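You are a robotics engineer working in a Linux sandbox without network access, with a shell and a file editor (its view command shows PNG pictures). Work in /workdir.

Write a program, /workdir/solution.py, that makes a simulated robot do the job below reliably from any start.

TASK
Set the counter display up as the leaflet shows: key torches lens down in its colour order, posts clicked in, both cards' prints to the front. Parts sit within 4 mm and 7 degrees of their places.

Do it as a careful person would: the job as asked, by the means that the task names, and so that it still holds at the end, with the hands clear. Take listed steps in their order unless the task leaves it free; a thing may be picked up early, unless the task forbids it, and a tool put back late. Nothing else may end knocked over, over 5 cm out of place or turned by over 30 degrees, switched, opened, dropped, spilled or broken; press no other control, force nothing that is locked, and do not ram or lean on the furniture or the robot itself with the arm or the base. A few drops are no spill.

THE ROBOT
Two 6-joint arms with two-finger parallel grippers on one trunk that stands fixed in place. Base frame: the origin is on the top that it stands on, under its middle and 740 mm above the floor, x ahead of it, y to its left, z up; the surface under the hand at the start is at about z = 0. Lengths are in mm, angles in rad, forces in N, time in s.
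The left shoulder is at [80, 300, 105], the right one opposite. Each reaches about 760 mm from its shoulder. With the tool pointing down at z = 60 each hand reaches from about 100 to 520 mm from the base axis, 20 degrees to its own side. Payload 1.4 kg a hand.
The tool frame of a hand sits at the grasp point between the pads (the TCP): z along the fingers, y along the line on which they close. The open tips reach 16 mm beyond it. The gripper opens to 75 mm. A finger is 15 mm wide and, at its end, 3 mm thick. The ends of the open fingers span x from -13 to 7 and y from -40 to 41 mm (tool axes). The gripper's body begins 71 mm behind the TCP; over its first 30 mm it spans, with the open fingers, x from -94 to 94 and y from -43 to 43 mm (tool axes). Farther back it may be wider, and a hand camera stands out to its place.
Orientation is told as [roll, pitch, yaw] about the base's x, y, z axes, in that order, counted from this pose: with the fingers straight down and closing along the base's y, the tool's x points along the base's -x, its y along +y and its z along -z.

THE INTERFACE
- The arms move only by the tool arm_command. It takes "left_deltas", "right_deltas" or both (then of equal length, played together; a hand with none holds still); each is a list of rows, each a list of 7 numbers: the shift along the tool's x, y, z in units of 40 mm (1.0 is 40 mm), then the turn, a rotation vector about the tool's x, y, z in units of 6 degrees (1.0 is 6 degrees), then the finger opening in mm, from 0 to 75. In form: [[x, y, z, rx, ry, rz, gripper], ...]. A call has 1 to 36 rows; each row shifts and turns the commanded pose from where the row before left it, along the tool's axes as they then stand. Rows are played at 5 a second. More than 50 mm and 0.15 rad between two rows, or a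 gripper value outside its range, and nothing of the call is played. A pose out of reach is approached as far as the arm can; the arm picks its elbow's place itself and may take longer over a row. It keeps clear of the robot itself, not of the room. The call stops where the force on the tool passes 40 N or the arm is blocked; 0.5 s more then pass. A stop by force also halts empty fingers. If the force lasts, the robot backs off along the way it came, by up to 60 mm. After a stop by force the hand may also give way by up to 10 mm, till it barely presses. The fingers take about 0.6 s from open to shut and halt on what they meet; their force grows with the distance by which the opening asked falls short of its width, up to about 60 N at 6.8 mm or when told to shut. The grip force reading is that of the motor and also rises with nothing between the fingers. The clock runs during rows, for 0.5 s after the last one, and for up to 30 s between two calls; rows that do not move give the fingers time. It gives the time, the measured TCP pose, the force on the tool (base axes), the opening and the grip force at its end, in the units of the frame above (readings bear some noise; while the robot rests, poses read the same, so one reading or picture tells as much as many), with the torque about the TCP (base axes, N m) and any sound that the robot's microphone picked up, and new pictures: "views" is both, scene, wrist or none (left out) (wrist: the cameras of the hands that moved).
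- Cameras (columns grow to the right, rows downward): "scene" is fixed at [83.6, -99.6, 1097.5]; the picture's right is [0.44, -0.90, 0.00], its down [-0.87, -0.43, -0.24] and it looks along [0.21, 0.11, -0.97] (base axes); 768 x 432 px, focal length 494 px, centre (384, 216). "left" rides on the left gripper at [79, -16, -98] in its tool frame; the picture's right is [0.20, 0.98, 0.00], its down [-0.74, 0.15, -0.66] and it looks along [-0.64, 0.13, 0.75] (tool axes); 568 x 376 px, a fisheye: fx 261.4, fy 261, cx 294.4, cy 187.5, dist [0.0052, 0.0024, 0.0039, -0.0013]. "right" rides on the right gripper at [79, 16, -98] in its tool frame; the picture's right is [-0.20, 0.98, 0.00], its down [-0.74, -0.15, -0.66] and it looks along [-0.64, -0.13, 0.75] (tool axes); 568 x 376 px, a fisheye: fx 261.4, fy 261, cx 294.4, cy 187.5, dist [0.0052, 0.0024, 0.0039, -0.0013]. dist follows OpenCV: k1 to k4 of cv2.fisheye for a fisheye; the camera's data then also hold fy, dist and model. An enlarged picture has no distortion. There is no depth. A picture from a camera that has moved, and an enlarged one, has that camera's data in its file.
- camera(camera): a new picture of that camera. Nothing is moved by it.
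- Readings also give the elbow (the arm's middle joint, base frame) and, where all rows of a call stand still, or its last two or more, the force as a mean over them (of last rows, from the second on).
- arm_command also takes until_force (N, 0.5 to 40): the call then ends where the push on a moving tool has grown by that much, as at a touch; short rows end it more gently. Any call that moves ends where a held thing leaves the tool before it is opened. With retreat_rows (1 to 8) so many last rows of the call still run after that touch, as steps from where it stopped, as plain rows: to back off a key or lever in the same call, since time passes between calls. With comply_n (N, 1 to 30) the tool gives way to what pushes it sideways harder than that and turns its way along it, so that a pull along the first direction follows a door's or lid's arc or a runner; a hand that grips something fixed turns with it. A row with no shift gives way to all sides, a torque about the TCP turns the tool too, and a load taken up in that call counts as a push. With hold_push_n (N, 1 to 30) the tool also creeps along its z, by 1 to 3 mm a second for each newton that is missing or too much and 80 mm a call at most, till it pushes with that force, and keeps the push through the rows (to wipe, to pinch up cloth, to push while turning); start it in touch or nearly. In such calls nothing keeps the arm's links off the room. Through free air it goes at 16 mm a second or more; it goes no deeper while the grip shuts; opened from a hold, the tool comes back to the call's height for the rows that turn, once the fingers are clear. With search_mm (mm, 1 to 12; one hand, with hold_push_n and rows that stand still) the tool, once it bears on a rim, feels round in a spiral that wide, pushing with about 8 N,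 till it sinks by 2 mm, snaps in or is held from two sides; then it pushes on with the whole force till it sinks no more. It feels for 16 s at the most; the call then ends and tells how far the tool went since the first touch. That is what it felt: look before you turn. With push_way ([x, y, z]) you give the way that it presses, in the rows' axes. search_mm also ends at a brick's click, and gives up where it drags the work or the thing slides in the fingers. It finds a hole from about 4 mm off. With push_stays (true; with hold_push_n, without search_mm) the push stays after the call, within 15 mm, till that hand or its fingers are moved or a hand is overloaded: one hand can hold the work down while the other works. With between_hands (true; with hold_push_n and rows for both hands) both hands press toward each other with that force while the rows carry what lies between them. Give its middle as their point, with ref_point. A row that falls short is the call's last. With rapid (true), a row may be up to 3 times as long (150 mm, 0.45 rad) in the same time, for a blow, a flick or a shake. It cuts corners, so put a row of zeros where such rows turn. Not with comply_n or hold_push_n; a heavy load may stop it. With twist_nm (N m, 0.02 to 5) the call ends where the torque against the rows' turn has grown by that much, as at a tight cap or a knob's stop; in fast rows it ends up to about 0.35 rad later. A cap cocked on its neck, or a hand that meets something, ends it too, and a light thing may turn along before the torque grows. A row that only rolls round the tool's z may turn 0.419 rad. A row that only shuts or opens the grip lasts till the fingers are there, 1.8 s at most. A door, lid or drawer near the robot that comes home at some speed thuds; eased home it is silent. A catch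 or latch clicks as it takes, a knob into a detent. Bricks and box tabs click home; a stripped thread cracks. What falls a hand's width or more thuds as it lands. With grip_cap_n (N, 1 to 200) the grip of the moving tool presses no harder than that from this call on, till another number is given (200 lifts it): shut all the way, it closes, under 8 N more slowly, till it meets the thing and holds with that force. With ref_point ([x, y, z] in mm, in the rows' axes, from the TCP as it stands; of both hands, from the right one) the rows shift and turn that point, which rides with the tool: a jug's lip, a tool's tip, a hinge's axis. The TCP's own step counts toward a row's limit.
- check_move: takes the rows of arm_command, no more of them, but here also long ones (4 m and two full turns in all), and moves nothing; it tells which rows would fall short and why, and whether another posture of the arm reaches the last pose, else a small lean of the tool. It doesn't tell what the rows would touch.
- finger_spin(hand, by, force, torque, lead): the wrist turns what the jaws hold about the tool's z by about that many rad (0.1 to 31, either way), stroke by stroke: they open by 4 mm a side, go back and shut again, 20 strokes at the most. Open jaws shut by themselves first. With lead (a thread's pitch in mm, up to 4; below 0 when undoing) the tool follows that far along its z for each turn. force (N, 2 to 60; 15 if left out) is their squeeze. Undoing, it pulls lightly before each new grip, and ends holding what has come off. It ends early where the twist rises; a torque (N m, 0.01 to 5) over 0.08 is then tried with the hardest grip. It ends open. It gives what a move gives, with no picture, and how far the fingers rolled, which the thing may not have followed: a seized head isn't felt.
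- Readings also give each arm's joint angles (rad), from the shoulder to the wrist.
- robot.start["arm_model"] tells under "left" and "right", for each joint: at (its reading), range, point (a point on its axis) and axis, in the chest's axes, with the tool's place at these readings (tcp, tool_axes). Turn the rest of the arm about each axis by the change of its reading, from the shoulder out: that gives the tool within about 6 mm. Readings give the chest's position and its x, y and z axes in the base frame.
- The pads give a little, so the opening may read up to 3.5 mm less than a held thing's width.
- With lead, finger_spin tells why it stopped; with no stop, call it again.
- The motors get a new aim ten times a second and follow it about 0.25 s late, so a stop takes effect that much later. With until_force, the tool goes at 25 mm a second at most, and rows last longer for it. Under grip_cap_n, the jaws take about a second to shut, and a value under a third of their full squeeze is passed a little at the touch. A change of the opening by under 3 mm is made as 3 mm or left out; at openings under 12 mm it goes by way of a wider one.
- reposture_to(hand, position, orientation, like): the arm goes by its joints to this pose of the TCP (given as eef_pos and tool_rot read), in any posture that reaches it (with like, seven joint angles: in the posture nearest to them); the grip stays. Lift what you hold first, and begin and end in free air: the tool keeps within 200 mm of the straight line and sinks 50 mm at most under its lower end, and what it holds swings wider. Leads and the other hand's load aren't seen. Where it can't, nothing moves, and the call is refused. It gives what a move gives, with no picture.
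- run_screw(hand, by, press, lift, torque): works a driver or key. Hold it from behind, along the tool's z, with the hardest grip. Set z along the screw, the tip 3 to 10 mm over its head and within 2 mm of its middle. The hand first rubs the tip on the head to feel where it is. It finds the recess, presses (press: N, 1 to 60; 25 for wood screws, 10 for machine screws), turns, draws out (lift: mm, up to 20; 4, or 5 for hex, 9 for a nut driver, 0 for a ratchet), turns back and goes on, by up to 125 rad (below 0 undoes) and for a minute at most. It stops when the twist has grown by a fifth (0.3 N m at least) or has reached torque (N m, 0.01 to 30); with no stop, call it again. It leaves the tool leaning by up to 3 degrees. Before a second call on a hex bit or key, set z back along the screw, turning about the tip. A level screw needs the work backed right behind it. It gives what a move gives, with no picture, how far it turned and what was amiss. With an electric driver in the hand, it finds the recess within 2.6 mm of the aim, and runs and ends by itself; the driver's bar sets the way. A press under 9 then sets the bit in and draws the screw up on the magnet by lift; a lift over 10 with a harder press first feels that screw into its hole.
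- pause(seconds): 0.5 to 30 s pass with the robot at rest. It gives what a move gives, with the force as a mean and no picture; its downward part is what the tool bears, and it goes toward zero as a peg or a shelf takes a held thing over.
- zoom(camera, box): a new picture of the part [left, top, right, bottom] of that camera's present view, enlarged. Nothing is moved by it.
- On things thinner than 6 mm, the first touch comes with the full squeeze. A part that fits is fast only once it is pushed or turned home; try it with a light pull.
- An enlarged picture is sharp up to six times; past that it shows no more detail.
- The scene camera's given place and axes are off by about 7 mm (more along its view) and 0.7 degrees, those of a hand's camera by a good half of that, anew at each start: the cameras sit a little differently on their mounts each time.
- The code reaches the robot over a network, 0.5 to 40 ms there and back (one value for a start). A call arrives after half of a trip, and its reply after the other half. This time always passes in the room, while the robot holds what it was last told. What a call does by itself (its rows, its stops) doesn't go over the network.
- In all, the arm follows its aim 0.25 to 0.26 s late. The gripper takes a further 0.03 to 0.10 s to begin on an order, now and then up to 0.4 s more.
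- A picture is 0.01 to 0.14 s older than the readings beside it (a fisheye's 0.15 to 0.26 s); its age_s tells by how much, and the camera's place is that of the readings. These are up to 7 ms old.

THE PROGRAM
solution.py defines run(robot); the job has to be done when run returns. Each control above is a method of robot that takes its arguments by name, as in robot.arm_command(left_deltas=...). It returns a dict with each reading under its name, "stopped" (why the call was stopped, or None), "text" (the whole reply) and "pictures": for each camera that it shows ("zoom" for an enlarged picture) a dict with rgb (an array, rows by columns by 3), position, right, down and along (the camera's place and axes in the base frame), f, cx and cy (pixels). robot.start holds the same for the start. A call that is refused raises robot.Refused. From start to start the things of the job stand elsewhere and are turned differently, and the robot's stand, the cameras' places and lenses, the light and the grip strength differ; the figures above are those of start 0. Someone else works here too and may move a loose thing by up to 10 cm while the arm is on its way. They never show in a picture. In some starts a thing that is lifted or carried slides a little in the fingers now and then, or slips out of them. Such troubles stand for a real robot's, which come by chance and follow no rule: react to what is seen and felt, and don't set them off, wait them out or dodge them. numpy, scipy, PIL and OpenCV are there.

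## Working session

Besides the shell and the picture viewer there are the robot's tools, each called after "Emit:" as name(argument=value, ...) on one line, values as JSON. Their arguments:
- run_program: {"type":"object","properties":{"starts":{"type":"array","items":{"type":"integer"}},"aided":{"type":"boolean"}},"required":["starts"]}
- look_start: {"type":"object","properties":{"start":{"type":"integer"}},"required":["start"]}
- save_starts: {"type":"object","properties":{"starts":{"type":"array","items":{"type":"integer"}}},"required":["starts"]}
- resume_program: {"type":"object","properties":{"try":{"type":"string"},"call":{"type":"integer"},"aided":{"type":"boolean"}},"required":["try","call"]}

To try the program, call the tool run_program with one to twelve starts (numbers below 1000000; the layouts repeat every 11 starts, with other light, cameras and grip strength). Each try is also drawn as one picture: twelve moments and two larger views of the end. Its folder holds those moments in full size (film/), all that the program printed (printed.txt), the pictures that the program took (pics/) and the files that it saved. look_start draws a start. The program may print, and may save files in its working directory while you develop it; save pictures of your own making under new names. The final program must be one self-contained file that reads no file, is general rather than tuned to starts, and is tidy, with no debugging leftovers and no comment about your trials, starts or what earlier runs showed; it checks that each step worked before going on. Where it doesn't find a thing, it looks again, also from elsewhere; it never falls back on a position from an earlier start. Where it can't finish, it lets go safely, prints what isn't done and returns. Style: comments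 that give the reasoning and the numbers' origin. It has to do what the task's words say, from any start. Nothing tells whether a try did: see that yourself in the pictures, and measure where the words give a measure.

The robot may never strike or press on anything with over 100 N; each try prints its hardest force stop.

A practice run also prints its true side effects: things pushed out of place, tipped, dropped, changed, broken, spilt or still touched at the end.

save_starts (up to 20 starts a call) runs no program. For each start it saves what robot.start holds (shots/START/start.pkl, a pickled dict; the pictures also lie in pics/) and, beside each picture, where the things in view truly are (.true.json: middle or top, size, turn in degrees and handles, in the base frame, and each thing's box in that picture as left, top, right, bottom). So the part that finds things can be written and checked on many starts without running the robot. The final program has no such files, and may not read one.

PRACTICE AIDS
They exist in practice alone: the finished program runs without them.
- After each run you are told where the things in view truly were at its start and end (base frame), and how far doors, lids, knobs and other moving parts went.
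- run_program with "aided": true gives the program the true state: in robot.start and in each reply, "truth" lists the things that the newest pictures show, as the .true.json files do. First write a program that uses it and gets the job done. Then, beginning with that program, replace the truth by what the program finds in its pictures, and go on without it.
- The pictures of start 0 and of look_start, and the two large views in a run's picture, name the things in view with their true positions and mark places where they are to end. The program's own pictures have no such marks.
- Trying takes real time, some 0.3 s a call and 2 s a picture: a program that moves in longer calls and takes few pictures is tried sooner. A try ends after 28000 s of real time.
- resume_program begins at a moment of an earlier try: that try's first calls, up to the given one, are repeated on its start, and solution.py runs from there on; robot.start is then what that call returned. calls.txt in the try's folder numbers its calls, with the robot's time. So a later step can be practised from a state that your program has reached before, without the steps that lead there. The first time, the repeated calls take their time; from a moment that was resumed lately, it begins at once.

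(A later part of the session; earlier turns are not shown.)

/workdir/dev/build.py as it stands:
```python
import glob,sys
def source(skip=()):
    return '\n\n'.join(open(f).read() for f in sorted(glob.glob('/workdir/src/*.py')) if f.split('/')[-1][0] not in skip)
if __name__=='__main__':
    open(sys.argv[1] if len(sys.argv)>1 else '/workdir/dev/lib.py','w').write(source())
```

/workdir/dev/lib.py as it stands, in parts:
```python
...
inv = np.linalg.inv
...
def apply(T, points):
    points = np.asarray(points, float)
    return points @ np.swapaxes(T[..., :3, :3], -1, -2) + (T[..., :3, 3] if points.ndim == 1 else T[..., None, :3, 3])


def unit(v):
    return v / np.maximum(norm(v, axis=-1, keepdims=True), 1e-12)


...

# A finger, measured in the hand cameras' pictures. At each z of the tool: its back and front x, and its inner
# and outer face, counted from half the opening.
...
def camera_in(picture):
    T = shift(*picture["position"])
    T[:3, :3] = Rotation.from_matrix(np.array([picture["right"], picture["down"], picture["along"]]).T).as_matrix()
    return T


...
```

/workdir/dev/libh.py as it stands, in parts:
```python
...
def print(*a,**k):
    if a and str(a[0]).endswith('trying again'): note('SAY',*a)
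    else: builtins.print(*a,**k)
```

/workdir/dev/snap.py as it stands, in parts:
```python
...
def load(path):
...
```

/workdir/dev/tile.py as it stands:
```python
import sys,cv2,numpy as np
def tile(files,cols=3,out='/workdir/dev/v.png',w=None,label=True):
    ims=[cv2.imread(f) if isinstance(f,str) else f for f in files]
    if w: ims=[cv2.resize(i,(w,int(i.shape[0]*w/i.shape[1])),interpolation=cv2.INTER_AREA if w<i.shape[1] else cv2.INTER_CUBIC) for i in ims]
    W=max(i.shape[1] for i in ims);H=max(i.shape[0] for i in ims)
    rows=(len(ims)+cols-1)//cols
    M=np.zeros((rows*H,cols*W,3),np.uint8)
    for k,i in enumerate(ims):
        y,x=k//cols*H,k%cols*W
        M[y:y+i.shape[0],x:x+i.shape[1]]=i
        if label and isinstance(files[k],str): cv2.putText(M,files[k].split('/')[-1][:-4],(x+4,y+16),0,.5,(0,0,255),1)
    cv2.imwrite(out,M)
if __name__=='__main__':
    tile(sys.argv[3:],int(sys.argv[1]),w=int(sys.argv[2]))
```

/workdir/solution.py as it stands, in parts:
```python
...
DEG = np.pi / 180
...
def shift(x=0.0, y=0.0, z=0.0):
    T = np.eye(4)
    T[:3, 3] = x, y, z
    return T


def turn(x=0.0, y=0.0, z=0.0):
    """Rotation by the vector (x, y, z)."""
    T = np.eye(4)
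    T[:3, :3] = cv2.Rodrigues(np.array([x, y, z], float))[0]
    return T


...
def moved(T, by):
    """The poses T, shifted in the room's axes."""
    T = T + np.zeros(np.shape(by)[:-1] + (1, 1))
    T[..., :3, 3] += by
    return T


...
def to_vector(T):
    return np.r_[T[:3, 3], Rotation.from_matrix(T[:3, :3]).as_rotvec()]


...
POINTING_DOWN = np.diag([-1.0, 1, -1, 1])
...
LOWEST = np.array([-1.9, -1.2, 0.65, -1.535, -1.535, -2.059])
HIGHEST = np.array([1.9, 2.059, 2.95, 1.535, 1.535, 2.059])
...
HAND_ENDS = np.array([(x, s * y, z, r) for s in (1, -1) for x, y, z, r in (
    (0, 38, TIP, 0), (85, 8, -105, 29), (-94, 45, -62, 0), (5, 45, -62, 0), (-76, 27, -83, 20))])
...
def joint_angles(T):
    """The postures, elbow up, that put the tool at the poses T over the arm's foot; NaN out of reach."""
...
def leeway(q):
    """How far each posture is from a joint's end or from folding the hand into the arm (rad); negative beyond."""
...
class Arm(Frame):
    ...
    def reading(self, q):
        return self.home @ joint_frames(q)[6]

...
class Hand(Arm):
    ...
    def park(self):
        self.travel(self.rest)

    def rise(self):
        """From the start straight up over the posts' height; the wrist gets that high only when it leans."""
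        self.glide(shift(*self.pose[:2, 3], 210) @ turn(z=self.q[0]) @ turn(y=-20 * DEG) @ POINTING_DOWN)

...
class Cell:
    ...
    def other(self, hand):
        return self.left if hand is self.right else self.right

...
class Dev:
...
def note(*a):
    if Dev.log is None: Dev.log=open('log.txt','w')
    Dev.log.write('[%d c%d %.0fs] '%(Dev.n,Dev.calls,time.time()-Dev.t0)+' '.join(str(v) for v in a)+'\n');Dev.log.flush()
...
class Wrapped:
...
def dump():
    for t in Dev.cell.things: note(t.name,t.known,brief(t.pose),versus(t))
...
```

View /workdir/dev/v.png

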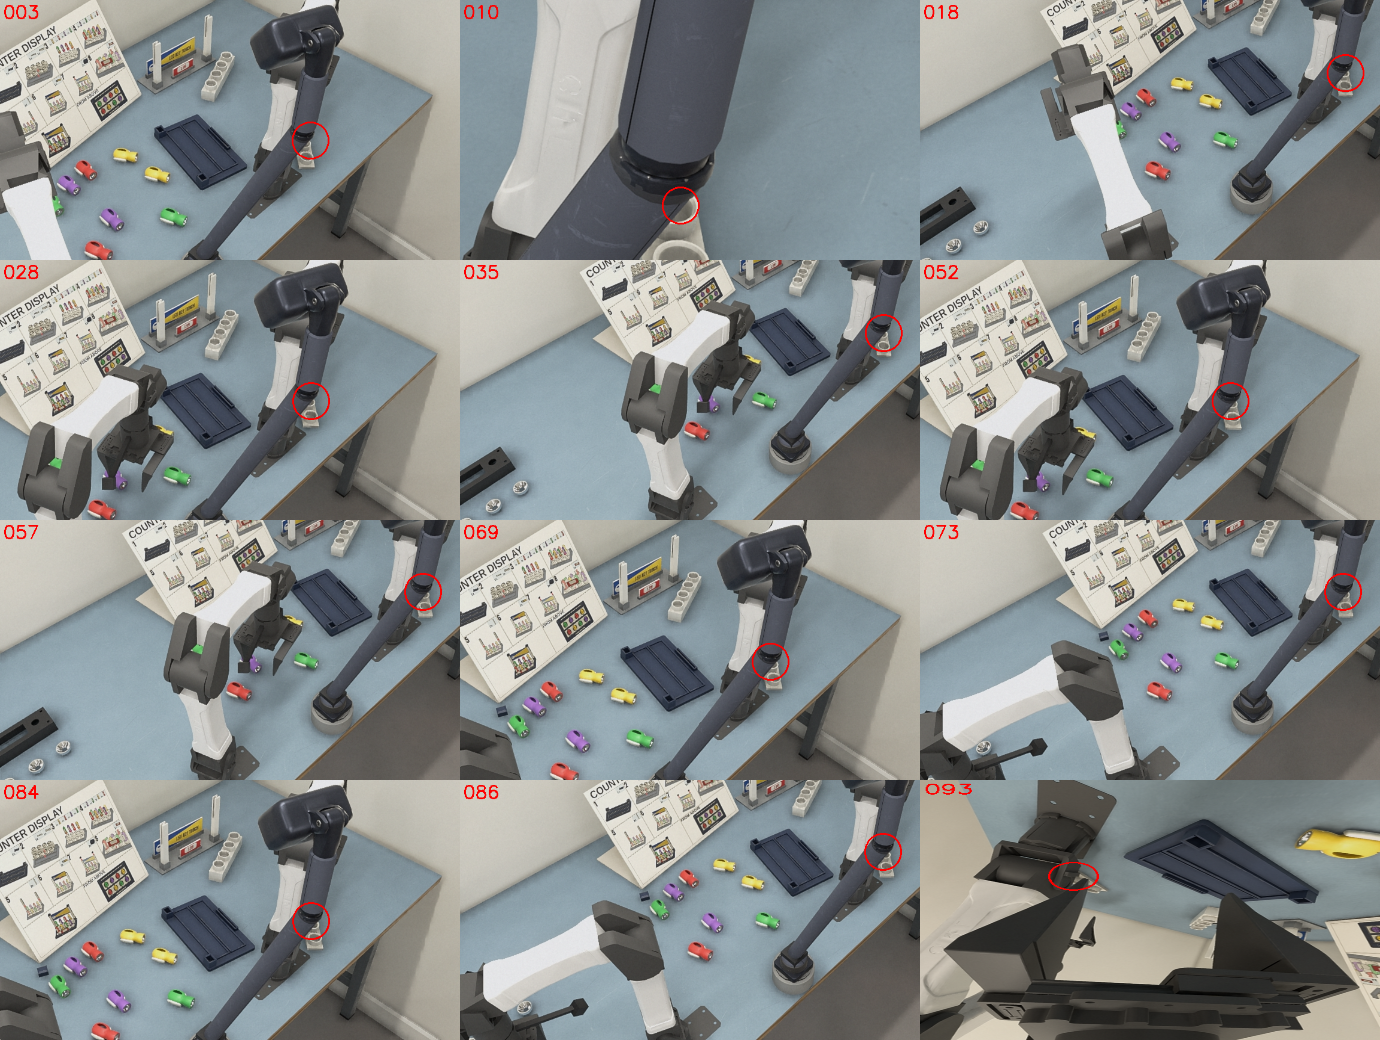

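```bash
cd /workdir && cat > tmp/s3.py <<'E'
import sys,pickle;sys.path.insert(0,'/workdir/dev')
from snap import *
out=[]
for k in (13,20,11,14,17,18):
    s=pickle.load(open('/workdir/runs/025_start%d/start.pkl'%k,'rb'));p=s['pictures']['scene'];T=camera_in(p);print(k,T[:3,3].round())
    im=p['rgb'][:,:,::-1].copy()
    def px(P):
        c=apply(inv(T),P);return c[...,:2]/c[...,2:]*p['f']+[p['cx'],p['cy']]
    for z in range(0,901,100):
        ring=px(np.array([(30*np.cos(a),30*np.sin(a),z) for a in np.linspace(0,6.3,30)]))
        cv2.polylines(im,[ring.astype(np.int32)],False,(0,0,255),1);cv2.putText(im,str(z//100),tuple(ring[0].astype(int)),0,.5,(0,255,255),1)
    out.append(im)
cv2.imwrite('/workdir/dev/v.png',np.vstack([np.hstack(out[i:i+2]) for i in range(0,6,2)]))
E
cd tmp; python3 s3.py
```

```text
13 [-431.  507. 1068.]
20 [-295. -296.  818.]
11 [ 100. -240. 1084.]
14 [-90. 378. 860.]
17 [-18. 327. 979.]
18 [-181.  450.  831.]
```

View /workdir/dev/v.png

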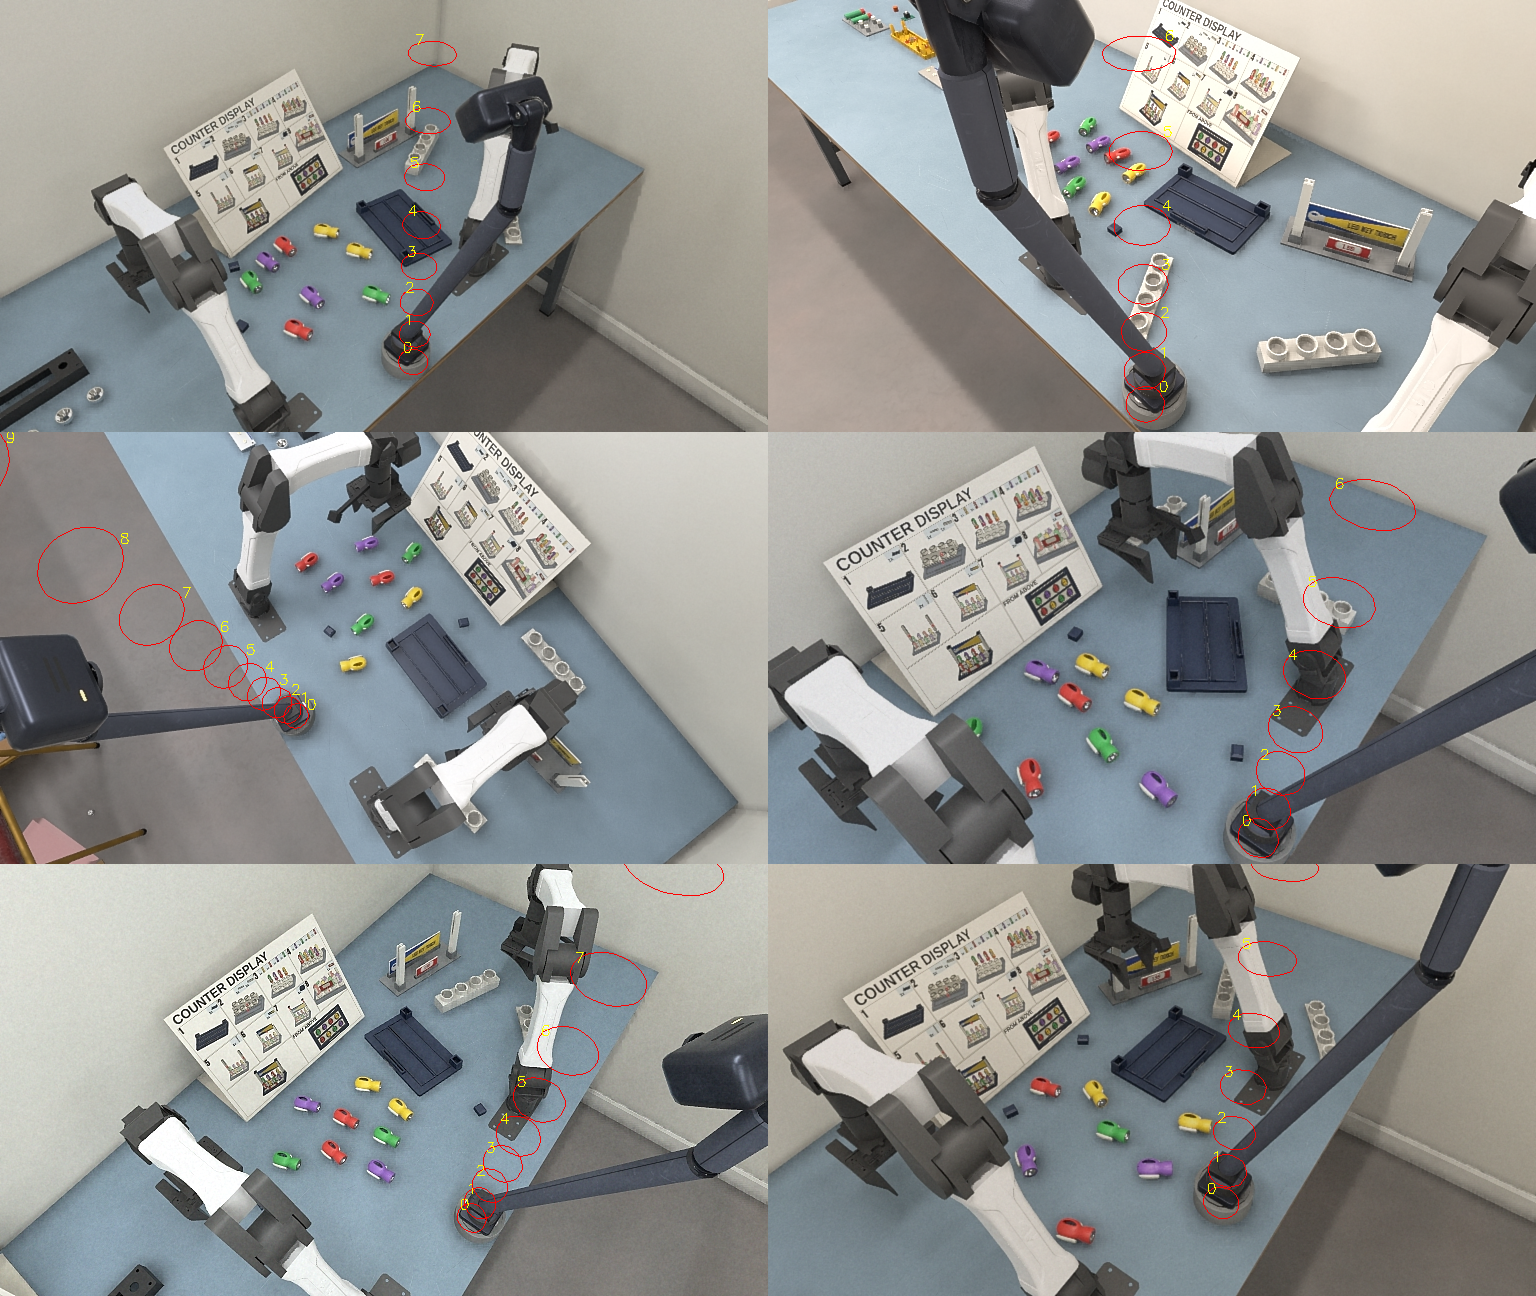

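```bash
cd /workdir && cat > tmp/s4.py <<'E'
import sys,pickle;sys.path.insert(0,'/workdir/dev')
from snap import *
def tri(obs):
    A=np.zeros((3,3));b=np.zeros(3)
    for k,(u,v) in obs.items():
        p=pickle.load(open('/workdir/runs/025_start%d/start.pkl'%k,'rb'))['pictures']['scene'];T=camera_in(p)
        d=unit(T[:3,:3]@[(u-p['cx'])/p['f'],(v-p['cy'])/p['f'],1]);M=np.eye(3)-np.outer(d,d);A+=M;b+=M@T[:3,3]
    return np.linalg.solve(A,b).round()
print(tri({13:(510,210),20:(230,193),17:(700,301),18:(669,109)}),tri({13:(497,108),17:(720,198),11:(50,258)}),tri({13:(410,335),20:(385,372),17:(480,336),18:(460,300),14:(498,373)}),tri({13:(520,150),20:(200,70),18:(710,15)}))
E
cd tmp; python3 s4.py; cd ..; sed -n 484,530p runs/025_start18/log.txt | cut -c1-330; N=30 python3 dev/sum.py 025 18 | tail -22 | cut -c1-170
```

```text
[-155.    3.  546.] [-110.    0.  674.] [ 6. -6. 95.] [-150.    8.  639.]
[159 c379 897s] STATE 379
[159 c379 897s] DONE yellow torch miss 0.7 2.4 vs truth [ 2.2 -0.3 -0.2]
[159 c379 899s] PLAN red torch left take cost 8.8 at (135 184 13 | 101 -75 97) (8 2 10 | 15 -90 0)
[159 c379 899s] > take left red torch
[159 c379 899s] > grip left red torch
[160 c381 905s]   fit left red torch match 0.96 surprise 1 n 293 moved 1.2/0.2
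[160 c382 906s]     glide left (137 185 45 | 180 3 18) miss [ 0.6  1.2 -0. ] 0.3 F [-1.0, -2.6, 2.0] open 41.3
[161 c383 907s]   fit left red torch match 0.96 surprise 0 n 270 moved 0.4/0.2
[161 c384 908s]   >> arm_command None ["left hand out of reach, approached as far as the arm can: row 1 (row 1: the arm would meet the robot's body; short by 3.0 mm and 0.0 rad)"]
[161 c384 908s] < grip TROUBLE the left arm stopped short: out of reach
[161 c384 908s] < take TROUBLE the left arm stopped short: out of reach
[161 c384 908s] SAY the left arm stopped short: out of reach; trying again
[161 c384 910s] PLAN red torch left take cost 9.8 at (135 184 13 | 101 -75 97) (8 2 10 | 15 -90 0)
[161 c384 910s] > take left red torch
[161 c384 910s] > grip left red torch
[162 c386 913s]   fit left red torch match 0.95 surprise 0 n 295 moved 0.3/0.0
[162 c387 914s]     glide left (137 185 45 | 180 3 18) miss [ 0.1 -2.2 -0.2] 0.2 F [-1.0, 0.6, 0.4] open 41.3
[162 c388 914s]     glide left (137 185 45 | 180 3 18) miss [ 0.2 -1.   0.4] 0.1 F [2.3, -2.4, 0.6] open 41.3
[163 c389 916s]   fit left red torch match 0.94 surprise 0 n 277 moved 0.5/0.1
[163 c390 916s]   >> arm_command None ["left hand out of reach, approached as far as the arm can: row 2 (row 2: the arm would meet the robot's body; short by 13.0 mm and 0.0 rad)"]
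[163 c390 916s] < grip TROUBLE the left arm stopped short: out of reach
[163 c390 916s] < take TROUBLE the left arm stopped short: out of reach
[163 c390 916s] SAY the left arm stopped short: out of reach; trying again
[163 c390 918s] PLAN red torch left take cost 12.1 at (135 184 13 | 101 -75 97) (8 2 7 | -0 -75 15)
[163 c390 918s] > take left red torch
[163 c390 918s] > grip left red torch
[164 c392 922s]   fit left red torch match 0.95 surprise 1 n 233 moved 1.1/0.2
[164 c393 923s]     glide left (142 187 46 | -180 -12 18) miss [-0.8 -0.3 -1. ] 0.1 F [0.4, -0.3, 1.3] open 41.3
[165 c394 924s]   fit left red torch match 0.97 surprise 0 n 268 moved 0.5/0.1
[165 c395 925s]   >> arm_command None ["left hand out of reach, approached as far as the arm can: row 1 (row 1: the arm would meet the robot's body; short by 11.0 mm and 0.0 rad)"]
[165 c395 925s] < grip TROUBLE the left arm stopped short: out of reach
[165 c395 925s] < take TROUBLE the left arm stopped short: out of reach
[165 c395 925s] SAY the left arm stopped short: out of reach; trying again
[165 c395 926s] PLAN red torch left take cost 12.5 at (135 184 13 | 101 -75 97) (8 2 10 | 15 -90 0)
[165 c395 926s] > take left red torch
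[165 c395 926s] > grip left red torch
[166 c397 929s]   fit left red torch match 0.94 surprise 0 n 279 moved 0.5/0.1
[166 c398 930s]     glide left (137 185 45 | -180 3 18) miss [ 2.7 -2.6  0.1] 0.2 F [-2.0, -0.6, 2.0] open 41.3
[166 c399 930s]     glide left (137 185 45 | -180 3 18) miss [ 1.  -0.7 -0.8] 0.4 F [0.2, -0.6, 0.1] open 41.3
[167 c400 932s]   fit left red torch match 0.95 surprise 0 n 273 moved 0.3/0.0
[167 c401 932s]   >> arm_command None ["left hand out of reach, approached as far as the arm can: row 2 (row 2: the arm would meet the robot's body; short by 13.0 mm and 0.0 rad)"]
[167 c401 932s] < grip TROUBLE the left arm stopped short: out of reach
[167 c401 932s] < take TROUBLE the left arm stopped short: out of reach
[167 c401 932s] SAY the left arm stopped short: out of reach; trying again
[167 c401 935s] PLAN red torch left take cost 14.8 at (135 184 13 | 101 -75 97) (8 2 11 | 180 -78 -165)
[167 c401 935s] > take left red torch
[167 c401 935s] > grip left red torch
    PLAN green torch right set in cost 0.0 @L243 v106
    PLAN purple torch left take cost 7.5 @L279 v114
    PLAN purple torch left hand over cost 6.7 @L293 v117
    PLAN purple torch right set in cost 0.0 @L309 v121
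    PLAN red torch left take cost 5.6 @L352 v129
    PLAN red torch left hand over cost 4.0 @L363 v132
    PLAN red torch right set in cost 0.0 @L377 v136
    PLAN yellow torch left take cost 5.5 @L413 v144
    PLAN yellow torch left hand over cost 4.7 @L425 v147
    PLAN yellow torch right set in cost 0.0 @L442 v151
    PLAN red torch left take cost 8.8 @L486 v159
    >> arm_command None ["left hand out of reach, approached as far as the arm can: row 1 (row 1: the arm would meet the robot's body; short by 3.0 mm and @L492 v161
    TR the left arm stopped short: out of reach @L493 v161
    PLAN red torch left take cost 9.8 @L496 v161
    >> arm_command None ["left hand out of reach, approached as far as the arm can: row 2 (row 2: the arm would meet the robot's body; short by 13.0 mm an @L503 v163
    TR the left arm stopped short: out of reach @L504 v163
    PLAN red torch left take cost 12.1 @L507 v163
    >> arm_command None ["left hand out of reach, approached as far as the arm can: row 1 (row 1: the arm would meet the robot's body; short by 11.0 mm an @L513 v165
    TR the left arm stopped short: out of reach @L514 v165
    PLAN red torch left take cost 12.5 @L517 v165
    >> arm_command None ["left hand out of reach, approached as far as the arm can: row 2 (row 2: the arm would meet the robot's body; short by 13.0 mm an @L524 v167
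    ... 51
```

```bash
cd /workdir && cat src/c_arm.py
```

```text
# ----------------------------------------------------------------------------
# The arm and the hand as a model
# ----------------------------------------------------------------------------
# From robot.start["arm_model"]: each joint's offset from the one before, its axis and its zero.
JOINTS = [((0, 0, 0), 2, 0), ((20, 0, 105), 1, 0), ((0, 0, 264), 1, -np.pi / 2),
          ((245, 0, 60), 1, -np.pi / 2), ((0, 0, -74), 0, 0), ((0, 0, 0), 2, 0)]
POINTING_DOWN = np.diag([-1.0, 1, -1, 1])
FLANGE = shift(-44, 0, -166.3) @ POINTING_DOWN
# The joints' ranges, narrowed where the arm would swing behind the robot, fold up or stretch out straight.
LOWEST = np.array([-1.9, -1.2, 0.65, -1.535, -1.535, -2.059])
HIGHEST = np.array([1.9, 2.059, 2.95, 1.535, 1.535, 2.059])

# A finger, measured in the hand cameras' pictures. At each z of the tool: its back and front x, and its inner
# and outer face, counted from half the opening.
FINGER = np.array([[15.7, -4.8, 6.6, 0.0, 2.5], [-11.5, -27.5, 7.0, 0.4, 7.0], [-35.0, -47.6, 7.2, 1.8, 16.2],
                   [-52.2, -72.6, 7.0, 3.6, 24.6], [-60.7, -82.0, 7.0, 3.7, 24.7]])
TIP = FINGER[0, 0]
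FINGER_BACK = np.array([-0.34, 0, -0.94])  # along the wedge's middle
PALM = ((-94, 5), (-45, 45), (-100, -62))
HAND_ENDS = np.array([(x, s * y, z, r) for s in (1, -1) for x, y, z, r in (
    (0, 38, TIP, 0), (85, 8, -105, 29), (-94, 45, -62, 0), (5, 45, -62, 0), (-76, 27, -83, 20))])
# Balls (x, y, z, radius) round the links, in the frames of joints 2 to 4; sizes from the scene pictures.
LINK_BALLS = {1: [(0, 0, z, 45) for z in (60, 110, 160, 210)] + [(0, 0, 264, 55)],
              2: [(45, 0, 45, 50)] + [(x, 0, 60, 40) for x in (100, 150, 200)],
              3: [(0, 0, 0, 48), (40, 0, -35, 38), (45, 0, -74, 38), (0, 0, -74, 38)]}


def joint_frames(q):
    """The frames of the six joints and of the tool over the arm's foot, for an array of postures."""
    frames, T = [], np.eye(4)
    for i, (offset, axis, zero) in enumerate(JOINTS):
        T = T @ shift(*offset) @ spin(axis, q[..., i] + zero)
        frames.append(T)
    return frames + [T @ FLANGE]


def joint_angles(T):
    """The postures, elbow up, that put the tool at the poses T over the arm's foot; NaN out of reach."""
    wrist = T @ inv(FLANGE)
    x, y, z = np.moveaxis(wrist[..., :3, 3], -1, 0)
    q1 = np.arctan2(y, x)
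    M = spin(2, -q1) @ wrist
    pitch = np.arctan2(M[..., 0, 2], M[..., 2, 2])
    r, h = np.hypot(x, y) + 74 * np.sin(pitch) - 20, z + 74 * np.cos(pitch) - 105
    upper, fore, d = 264, np.hypot(245, 60), np.hypot(r, h)
    with np.errstate(invalid="ignore"):
        q2 = np.arctan2(r, h) - np.arccos((upper ** 2 + d ** 2 - fore ** 2) / (2 * upper * d))
        q3 = np.pi - np.arccos((upper ** 2 + fore ** 2 - d ** 2) / (2 * upper * fore)) + np.arctan2(60, 245)
    return np.stack([q1, q2, q3, pitch - q2 - q3 + np.pi, np.arcsin(np.clip(-M[..., 1, 2], -1, 1)),
                     np.arctan2(M[..., 1, 0], M[..., 1, 1])], -1)


def leeway(q):
    """How far each posture is from a joint's end or from folding the hand into the arm (rad); negative beyond."""
    postures = np.reshape(q, (-1, 6))
    spare = np.nan_to_num(np.minimum(postures - LOWEST, HIGHEST - postures).min(1), nan=-1.0)
    near = spare > -0.05
    frames = joint_frames(postures[near])
    # By check_move, the robot keeps its hand this far from the axes of its first link and of its upper arm.
    for T, length, radius in ((frames[0], 100, 82), (frames[1], 264, 54)):
        p = apply(inv(T) @ frames[6], HAND_ENDS[:, :3])
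        p[..., 2] -= p[..., 2].clip(0, length)
        spare[near] = np.minimum(spare[near], (norm(p, axis=2) - HAND_ENDS[:, 3] - radius).min(1) / 200)
    return spare.reshape(np.shape(q)[:-1])


def finger_points(levels, pitch):
    """Points on both faces of the finger that lies toward +y, with the jaws shut."""
    points = []
    for z in levels:
        back, front, inner, outer = (np.interp(-z, -FINGER[:, 0], FINGER[:, k]) for k in range(1, 5))
        points.append(box(np.linspace(back, front, 2 + int((front - back) / pitch)), (inner, outer), [z]))
    return np.vstack(points)


class Arm(Frame):
    """The true pose of a hand's tool, as it follows from the joints' readings and the belief."""

    FINE = finger_points((TIP, 12, 8, 3, -3, -11.5, -20, -28, -35, -44, -52.2, -60.7), 8)
    COARSE = finger_points((TIP, 2, -11.5, -35, -52.2), 30)
    # Found by watching one part from many postures: the gears' play, and how the joints yield per metre of
    # level lever to the hand's weight. Whatever else the model lacks also goes into the play.
    PLAY = np.array([0.1, 0.05, 0.06, 0.15, 0.2, 0.4]) * DEG
    SAG = np.array([0, 0.011, 0.014, 0.075, 0.11, 0])

    def __init__(self, belief, side, foot):
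        super().__init__(belief, foot, spread(8, 3, 0.8, 0.3))
        self.side = side
        self.zeros = belief.add(np.array([1, 1, 1, 3, 3, 3]) * DEG)
        self.sag = belief.add(0.6 * self.SAG + 1e-4)
        self.play = belief.add(self.PLAY)
        self.q, self.levers, self.opening = np.zeros(6), np.zeros(6), 75.0
        self.camera = self.lens = self.held = None
        self.cached = (None, None)

    def read(self, reading):
        """Takes the tool's pose as the motors tell it."""
        q = joint_angles(inv(self.home) @ reading)
        travel = np.abs(q - self.q).max()
        self.belief.fade(self.play, np.exp(-travel / 0.4 - min(travel / 0.05, 1) * 0.15), np.diag(self.PLAY ** 2))
        self.q, self.levers = q, self.levers_at(q)

    def doubt(self, P, times):
        """Widens a covariance by what a false fit may have done to the calibration: some 2 mm at the hand."""
        P[self.part, self.part] += np.diag((times * spread(1, 1, 0.05, 0.05)) ** 2)
        P[self.zeros, self.zeros] += np.diag((times * np.array([0.1, 0.15, 0.15, 0.3, 0.3, 0.3]) * DEG) ** 2)

    @staticmethod
    def levers_at(q):
        frames = joint_frames(q)
        weight = apply(frames[6], (-44, 0, -100))
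        return np.stack([np.cross(T[..., :3, joint[1]], T[..., :3, 3] - weight)[..., 2]
                         for T, joint in zip(frames, JOINTS)], -1) / 1000

    def errors(self, levers):
        x = self.belief.x
        return x[self.zeros] + x[self.play] + (self.SAG + x[self.sag]) * levers

    def frames_at(self, q):
        foot = self.local
        return [foot @ T for T in joint_frames(q + self.errors(self.levers_at(q)))]

    def frames(self):
        q = self.q + self.errors(self.levers)
        key = q.tobytes() + self.belief.x[self.part].tobytes()
        if key != self.cached[0]:
            self.cached = (key, self.local @ np.array(joint_frames(q)))
        return self.cached[1]

    @property
    def pose(self):
        return self.frames()[6]

    def twists(self):
        A = np.zeros((6, len(self.belief.x)))
        A[:, self.part] = twist_map(self.local)
        joints = np.array([twist_map(T)[:, 3 + joint[1]] for T, joint in zip(self.frames(), JOINTS)]).T
        A[:, self.zeros] = A[:, self.play] = joints
        A[:, self.sag] = joints * self.levers
        return A

    def posture(self, poses):
        """The readings at which the tool truly has these poses."""
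        q = joint_angles(inv(self.local) @ poses)
        return q - self.errors(self.levers_at(q))

    def reading(self, q):
        return self.home @ joint_frames(q)[6]

    def hand_balls(self, opening, fine=False, load=()):
        """Centres (in the tool's frame, for each opening) and radii of balls round the hand and its load."""
        finger, eye = self.FINE if fine else self.COARSE, apply(self.camera.local, (0, 0, -10))
        balls = [(*p, 0) for p in np.vstack([finger, finger * [1, -1, 1]])]
        balls += [(*p, 3) for p in box((-94, -60, -28, 5), (-45, 0, 45), [-62])]
        balls += [(*p, 23) for p in box((-76, -44, -13), (-27, 0, 27), [-83])] + [(-44, 0, -125, 39), (*eye, 24)]
        balls += [(*(eye * t + np.array([-15, 0, -120]) * (1 - t)), 16) for t in (0.25, 0.5, 0.75)]
        balls = np.array(balls + [(*p, 0) for p in load], float)
        sides = np.r_[np.repeat([0.5, -0.5], len(finger)), np.zeros(len(balls) - 2 * len(finger))]
        return balls[:, :3] + np.multiply.outer(opening, sides)[..., None] * Y, balls[:, 3]

    def hand_clearance(self, tools, obstacles, opening, fine=False):
        centres, radii = self.hand_balls(opening, fine)
        return obstacles.clearance(apply(tools, centres), radii)

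    @staticmethod
    def link_centres(frames):
        return np.concatenate([apply(frames[k], np.array(balls)[:, :3]) for k, balls in LINK_BALLS.items()], 1)

    def clearance(self, q, obstacles, opening, fine=False, load=()):
        """The least gap to the obstacles for each posture; load holds points of a held thing."""
        frames = self.frames_at(q)
        centres, radii = self.hand_balls(opening, fine, load)
        return np.minimum(obstacles.clearance(apply(frames[6], centres), radii),
                          obstacles.clearance(self.link_centres(frames), np.concatenate(list(LINK_BALLS.values()))[:, 3]))

    def hand_blocks(self, opening):
        """The hand as an obstacle, in the tool's frame. A finger's wedge is a stack of thin blocks."""
        blocks = [block(*PALM), block((-78, -10), (-34, 34), (-166, -100), 34)]
        levels = (TIP, 9, 2, -5, -12, -20, -28, -36, -48, -62)
        for end, root in zip(levels, levels[1:]):
            points = finger_points((end, root), 100) + [0, opening / 2, 0]
            xs, ys, zs = np.array([points.min(0), points.max(0)]).T
            blocks += [block(xs, side * ys, zs) for side in (1, -1)]
        eye = self.camera.local
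        return blocks + placed(eye, [block((-14, 14), (-14, 14), (-26, 3))]) + [
            block((-15, eye[0, 3]), sorted((eye[1, 3] * 1.5, -eye[1, 3] / 2)), (-128, -102))]

    def blocks(self, q=None, opening=None):
        """The whole arm as an obstacle."""
        frames = self.frames() if q is None else self.frames_at(q)
        blocks = placed(frames[6], self.hand_blocks(self.opening if opening is None else opening))
        for k, balls in LINK_BALLS.items():
            blocks += placed(frames[k], [block((x - r, x + r), (y - r, y + r), (z - 0.8 * r, z + 0.8 * r), r)
                                         for x, y, z, r in balls])
        return blocks
```

```bash
cd /workdir && ls dev tmp | tr '\n' ' '; echo; N=60 python3 dev/sum.py 025 18 | tail -24 | cut -c1-150; echo; N=90 python3 dev/sum.py 025 19 | tail -36 | cut -c1-200 | awk 'NR<14'; grep -n "TROUBLE\|SAY" runs/025_start17/log.txt | cut -c1-200 | head -5
```

```text
dev: __pycache__ build.py ed.py err0.pkl ex.py fake.py h1.py hooks.py id1.py id2.py id3.py id4.py id5.py id6.py id7.py id8.py k0.py kin.py lib.py libh.py m0.png m1.png mk.py montage.py par.py r2.py rect.py snap.py st.py sum.py tile.py torch-17.pkl torch.pkl torch17.pkl v-17.png v.jpg v.png v1.png v17.png world.py x_all.py x_press.py x_self.py x_survey.py  tmp: a.txt b.txt cf.py col.py crop.py d1.py d2.py d3.py d4.py d5.py det.py e1.py e2.py e3.py e4.py e5.py e6.py e7.py ed1.py ed2.py ev.py ev0.txt ev9.txt fe.py leaf.py leaf2.py lf.py log.txt look o2.txt o4.txt p1.py p2.py p3.py p4.py p5.py p6.pkl p6.py pf.py rect.py s1.py s2.py s3.py s4.py self.py sf.py show.py snap st_old.py tf.py 
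    TR the left arm stopped short: out of reach @L514 v165
    PLAN red torch left take cost 12.5 @L517 v165
    >> arm_command None ["left hand out of reach, approached as far as the arm can: row 2 (row 2: the arm would meet the robot's body; short by 13.0 m
    TR the left arm stopped short: out of reach @L525 v167
    PLAN red torch left take cost 14.8 @L528 v167
    PLAN red torch left hand over cost 5.7 @L542 v170
    PLAN red torch right set in cost 3.6 @L557 v174
    PLAN yellow torch left take cost 5.0 @L593 v182
    PLAN yellow torch left hand over cost 4.1 @L603 v185
    PLAN yellow torch right set in cost 0.0 @L621 v189
    PLAN green torch left take cost 5.5 @L659 v197
    PLAN green torch left hand over cost 4.7 @L670 v200
    PLAN green torch right set in cost 0.0 @L686 v204
    PLAN purple torch left take cost 5.5 @L733 v212
    PLAN purple torch left hand over cost 5.0 @L744 v215
    PLAN purple torch right set in cost 0.0 @L761 v219
    PLAN post right take cost 1.4 @L815 v238
    PLAN post right set in cost 0.7 @L832 v241
    PLAN post right take cost 1.2 @L875 v249
    PLAN post right set in cost 1.2 @L891 v252
    move rack right @L931 v259
    lose rack @L955 v262
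    TR the rack is not where it was @L956 v262
    TR the rack is not back in its place @L1752 v1627

    PLAN green torch left hand over cost 5.1 @L671 v179
    PLAN green torch right set in cost 0.0 @L687 v183
    PLAN purple torch right take cost 15.2 @L730 v191
    >> arm_command None ['right hand out of reach, approached as far as the arm can: row 1 (row 1: the arm would meet the other arm; short by 12.0 mm and  @L735 v192
    TR the right arm stopped short: out of reach @L736 v192
    PLAN purple torch right take cost 19.5 @L739 v192
    >> arm_command None ['right hand out of reach, approached as far as the arm can: row 1 (row 1: the arm would meet the other arm; short by 12.0 mm and  @L743 v193
    TR the right arm stopped short: out of reach @L744 v193
    PLAN purple torch right take cost 20.2 @L747 v193
    >> arm_command None ['right hand out of reach, approached as far as the arm can: row 1 (row 1: the arm would meet the other arm; short by 13.0 mm and  @L751 v194
    TR the right arm stopped short: out of reach @L752 v194
    PLAN purple torch right take cost 20.3 @L755 v194
    >> arm_command None ['right hand out of reach, approached as far as the arm can: row 1 (row 1: the arm would meet the other arm; short by 12.0 mm and  @L759 v195
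960:[254 c703 1598s] SAY no grasp brings the cap to its place; trying again
961:[254 c703 1609s] SAY no grasp brings the cap to its place; trying again
962:[254 c703 1629s] SAY no grasp brings the cap to its place; trying again
963:[254 c703 1648s] SAY no grasp brings the cap to its place; trying again
964:[254 c703 1667s] SAY no grasp brings the cap to its place; trying again
```

```bash
cd /workdir && sed -n 926,962p runs/025_start18/log.txt | cut -c1-170; sed -n 728,736p runs/025_start19/log.txt | cut -c1-200; cat dev/x_self.py; cat dev/st.py; python3 dev/tile.py 3 500 runs/025_start18/look/26[0-2].jpg
```

```text
[259 c694 1501s]   fit right post match 0.96 surprise 0 n 281 moved 0.4/0.0
[259 c694 1501s] STATE 694
[259 c694 1501s] DONE post miss 0.0 0.1 vs truth [179.7 -92.4  -0.5] yaw 1.0 tilt 0
[259 c694 1501s] > draw_rack_near
[259 c694 1501s] > put_all_down
[259 c694 1553s] > move rack right
[259 c694 1553s] > park left
[259 c695 1571s] > grip right rack
[260 c697 1576s]   fit right rack++ match 0.62 surprise 10 n 1035 moved 2.1/0.4
[260 c697 1577s]   fit right rack++ match 0.69 surprise 12 n 1028 moved 3.7/1.2
[260 c697 1579s]   fit right rack++ match 0.81 surprise 5 n 1068 moved 3.8/2.0
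[260 c698 1581s]     glide right (471 -322 53 | -180 12 -116) miss [ 0.8 -0.8  0.1] 0.3 F [5.3, 0.1, 1.1] open 38.1
[261 c699 1583s]   fit right rack match 0.65 surprise 2 n 336 moved 1.4/0.1
[261 c699 1584s]   fit right rack match 0.79 surprise 4 n 385 moved 4.5/0.4
[261 c699 1585s]   fit right rack match 0.81 surprise 1 n 393 moved 4.7/0.7
[261 c700 1586s]     glide right (473 -323 28 | -180 12 -116) miss [1.8 0.7 3.3] 0.4 F [-0.6, 0.2, 0.8] open 38.1
[261 c701 1586s]     glide right (473 -323 28 | -180 12 -116) miss [-1.1 -0.2 -0.7] 0.3 F [1.2, -0.4, -0.3] open 38.1
[261 c702 1587s]     glide right (473 -323 28 | -180 12 -116) miss [-1.4  0.2 -1.2] 0.4 F [-0.2, -0.2, -0.6] open 38.1
[261 c703 1587s]     glide right (473 -323 28 | -180 12 -116) miss [-1.4 -0.9 -1.9] 0.2 F [3.3, 0.0, 0.5] open 38.1
[261 c706 1597s]     glide right (356 -438 26 | -180 12 -117) miss [9.2 0.7 0.2] 2.3 F [2.0, -0.1, 1.4] open 20.6
[261 c707 1598s]     glide right (356 -438 26 | -180 12 -117) miss [ 2.8  2.6 -0. ] 1.1 F [-1.6, 1.8, 0.4] open 20.6
[261 c708 1600s]     glide right (356 -438 23 | -180 12 -117) miss [3.4 3.3 2.1] 1.0 F [-3.3, 2.0, 2.4] open 20.6
[261 c708 1600s] > let_go right
[261 c709 1601s]     glide right (360 -434 25 | -179 13 -117) miss [0.7 1.4 0.3] 0.3 F [-0.1, -1.6, 1.1] open 20.6
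[261 c711 1604s]     glide right (363 -428 75 | -179 13 -117) miss [-2.5  0.1 -2.3] 0.3 F [-0.3, -0.1, -1.7] open 29.7
[262 c712 1606s]   fit right rack++ match 0.43 surprise 1 n 1007 moved 1.2/0.9
[262 c712 1607s]   fit right rack++ match 0.44 surprise 5 n 1061 moved 3.6/1.2
[262 c712 1608s]   fit right rack++ match 0.51 surprise 6 n 865 moved 10.7/1.8
[262 c712 1608s]   UNSEEN rack
[262 c712 1608s] > lose rack
[262 c712 1608s] < move TROUBLE the rack is not where it was
[262 c712 1608s] SAY the rack is not where it was; trying again
[262 c712 1608s] > put_all_down
[264 c715 1619s]   rec scene rack [ 340. -533.   13.] False  
[265 c716 1622s]   rec scene rack [ 335. -537.   13.] False  
[267 c718 1626s]   rec scene rack [ 336. -541.   13.] False  
[270 c722 1633s]   rec scene rack [ 340. -533.   13.] False  
[191 c529 1345s] STATE 529
[191 c529 1345s] DONE green torch miss 0.6 0.5 vs truth [-6.2  1.1 -0.2]
[191 c529 1368s] PLAN purple torch right take cost 15.2 at (128 247 13 | 101 -75 75) (8 11 31 | -90 0 141)
[191 c529 1368s] > take right purple torch
[191 c529 1368s] > grip right purple torch
[191 c529 1368s] > park left
[192 c532 1387s]   fit right purple torch match 0.98 surprise 2 n 362 moved 1.8/0.2
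[192 c533 1387s]   >> arm_command None ['right hand out of reach, approached as far as the arm can: row 1 (row 1: the arm would meet the other arm; short by 12.0 mm and 0.0 rad)']
[192 c533 1387s] < grip TROUBLE the right arm stopped short: out of reach
def run(robot):
    c=Cell(Wrapped(robot));Dev.cell=c
    for h in c.hands.values():
        c.rise(h)
        h.travel(np.array([0.5 if h is c.left else 0,-.45,1.9,1.1,0,0]),75)
    def rows(h,qs,g=75):
        P=[h.aim]+[h.reading(q) for q in qs]
        return [[*map(float,d[:3]/40),*map(float,d[3:]/(6*DEG)),g] for d in (to_vector(inv(a)@b) for a,b in zip(P,P[1:]))]
    rng=np.random.default_rng(1);out=[];h=c.right;t0=time.time()
    while len(out)<500 and time.time()-t0<420:
        q=rng.uniform(LOWEST,HIGHEST);q[0]=rng.uniform(-1,1.9)
        F=h.frames_at(q);b=h.hand_balls(75,h.COARSE);p=apply(F[6],b[:,:3])
        if p[:,2].min()<15: continue
        own=(norm(p[:,:2]-h.home[:2,3],axis=1)-b[:,3]).min();pole=(norm(p[:,:2],axis=1)-b[:,3]).min()
        if not(20<own<130 or 10<pole<130): continue
        qs=np.linspace(h.q,q,13)[1:]
        try: r=robot.check_move(right_deltas=rows(h,qs))
        except robot.Refused as e: note(e);continue
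        out.append((qs,r['text']))
    pickle.dump(out,open('self.pkl','wb'))
    K=TORCHES['red']
    for lean1,lean2,ql in((24,25,[-0.63,-0.28,2.38,0.49,-1.1,-1.23]),):
        g1=[g for g in pinches((0,0,8),level(15+90),-level(15),24.8,7.5,(lean1,)) if g[0][2,0]<0][0][0]
        g2=[g for g in pinches((0,0,42),X,-Z,22,10,(lean2,)) if (g[0][1,0]<0)][0][0]
        ql=np.array(ql);H=c.left.reading(ql)@inv(g1)
        for d in(40,25,15,8,4,0,-4,-8):
            qr=joint_angles(inv(h.home)@H@g2@shift(-.34*d,0,-.94*d))
            r=robot.check_move(left_deltas=rows(c.left,np.linspace(c.left.q,ql,13)[1:],25),right_deltas=rows(h,np.linspace(h.q,qr,13)[1:],36))
            note(d,qr,r['text'])
"""load a pickled state of a run against a fake robot"""
import sys;sys.path.insert(0,'/workdir/dev')
from snap import *
def state(run,name):
    r=Fake('/workdir/runs/%s/start.pkl'%run,L);c=restore(r,'/workdir/runs/%s/state/%s.pkl'%(run,name))
    for k,h in c.hands.items(): r.T[k]=h.reading(h.q);r.g[k]=h.opening
    Dev.quiet=True;return c
def blame(c,h,q,obst=None,opening=None):
    named=[('fixed%d'%k,[b]) for k,b in enumerate(c.fixed_blocks())]+[(t.name,t.blocks()) for t in c.things if t.known and not t.rides_on(h)]+[('arm',c.other(h).blocks())]
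    g=[(float(h.clearance(q[None],Obstacles(b,-np.inf),opening or h.opening,load=h.load())[0]),n) for n,b in named]
    return [(round(a,1),n) for a,n in sorted(g)[:4]]
```

View /workdir/dev/v.png

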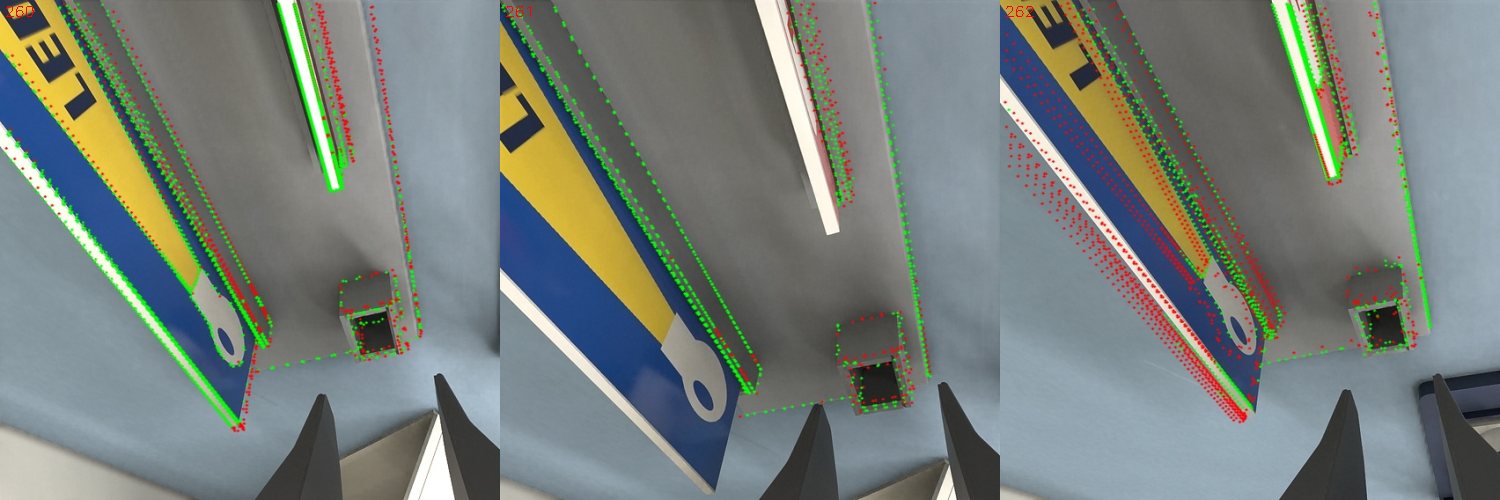

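```bash
cd /workdir && cat dev/mk.py && cat > dev/x_foot.py <<'E'
def run(robot):
    c=Cell(Wrapped(robot));Dev.cell=c
    for h in c.hands.values():
        h.rise();h.park()
    def rows(h,Ts,g):
        P=[h.aim]+list(Ts)
        return [[*map(float,d[:3]/40),*map(float,d[3:]/(6*DEG)),g] for d in (to_vector(inv(a)@b) for a,b in zip(P,P[1:]))]
    rng=np.random.default_rng(int(time.time()*1000)%100000);out=[];t0=time.time()
    while len(out)<1500 and time.time()-t0<500:
        h=c.right if rng.random()<0.7 else c.left
        zone=rng.choice(3,p=(.6,.3,.1));foot=(h.home,c.other(h).home,np.eye(4))[zone][:3,3]
        for _ in range(300):
            r,a=rng.uniform(70,170),rng.uniform(-100,100)*DEG
            T=shift(*(foot+[r*np.cos(a),r*np.sin(a),rng.uniform(10,22)]))@turn(z=rng.uniform(-np.pi,np.pi))@turn(x=rng.normal()*.2*(rng.random()<.3))@POINTING_DOWN@turn(y=rng.uniform(-70,36)*DEG)
            line=np.array([moved(T,d*Z) for d in np.linspace(60,0,13)]);q=joint_angles(inv(h.home)@line)
            if np.isnan(q).any() or np.minimum(q-LOWEST,HIGHEST-q).min()<0.02 or leeway(q).min()<-0.13: continue
            if apply(T,HAND_ENDS[:,:3])[:,2].min()>-8: break
        else: continue
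        g=float(rng.choice((0,28,40,40,75)))
        Ts=list(h.reading(np.linspace(h.q,q[0],11)[1:-1]))+list(line)
        try: r=robot.check_move(**{h.side+'_deltas':rows(h,Ts,g)})
        except robot.Refused as e: note(e);continue
        out.append((h.side,zone,g,np.array(Ts),r['text']))
    pickle.dump((out,{k:(h.home,h.q) for k,h in c.hands.items()}),open('foot.pkl','wb'));print(len(out))
E
python3 dev/mk.py x_foot 2>&1 | tail -1; tail -5 solution.py
```

```text
"""python3 dev/mk.py STAGES [RESUME]: writes solution.py = sources + hooks + dev/x_all.py"""
import sys;sys.path.insert(0,'/workdir/dev')
from build import source
s=source();open('/workdir/dev/lib.py','w').write(s)
h=open('/workdir/dev/hooks.py').read()
open('/workdir/dev/libh.py','w').write(s+'\n\n'+h)
a=sys.argv[1:]
head='STAGES=list(%s)\nRESUME=%r\n'%(a[0] if a else 'range(16)','/workdir/runs/%s/state/%s.pkl'%(a[1],a[2]) if len(a)>1 else None)
open('/workdir/solution.py','w').write(s+'\n\n'+h+'\n\n'+head+open('/workdir/dev/x_all.py').read())
    except Exception: note(traceback.format_exc());print('exception')
    finally:
        dump();save('end')
        c=Dev.cell
        print('real %.0f s;'%(time.time()-Dev.t0),'misses',' '.join('%.1f/%.0f'%(s.miss(p)[0],s.miss(p)[1]/DEG) for s,ps in c.places for p in ps if p.seat is s))
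```

```bash
cd /workdir && python3 dev/mk.py && (cat dev/libh.py; echo; echo "RESUME=None"; cat dev/x_foot.py) > solution.py && python3 -c "import runpy;runpy.run_path('solution.py')"
```

```text
(no output)
```

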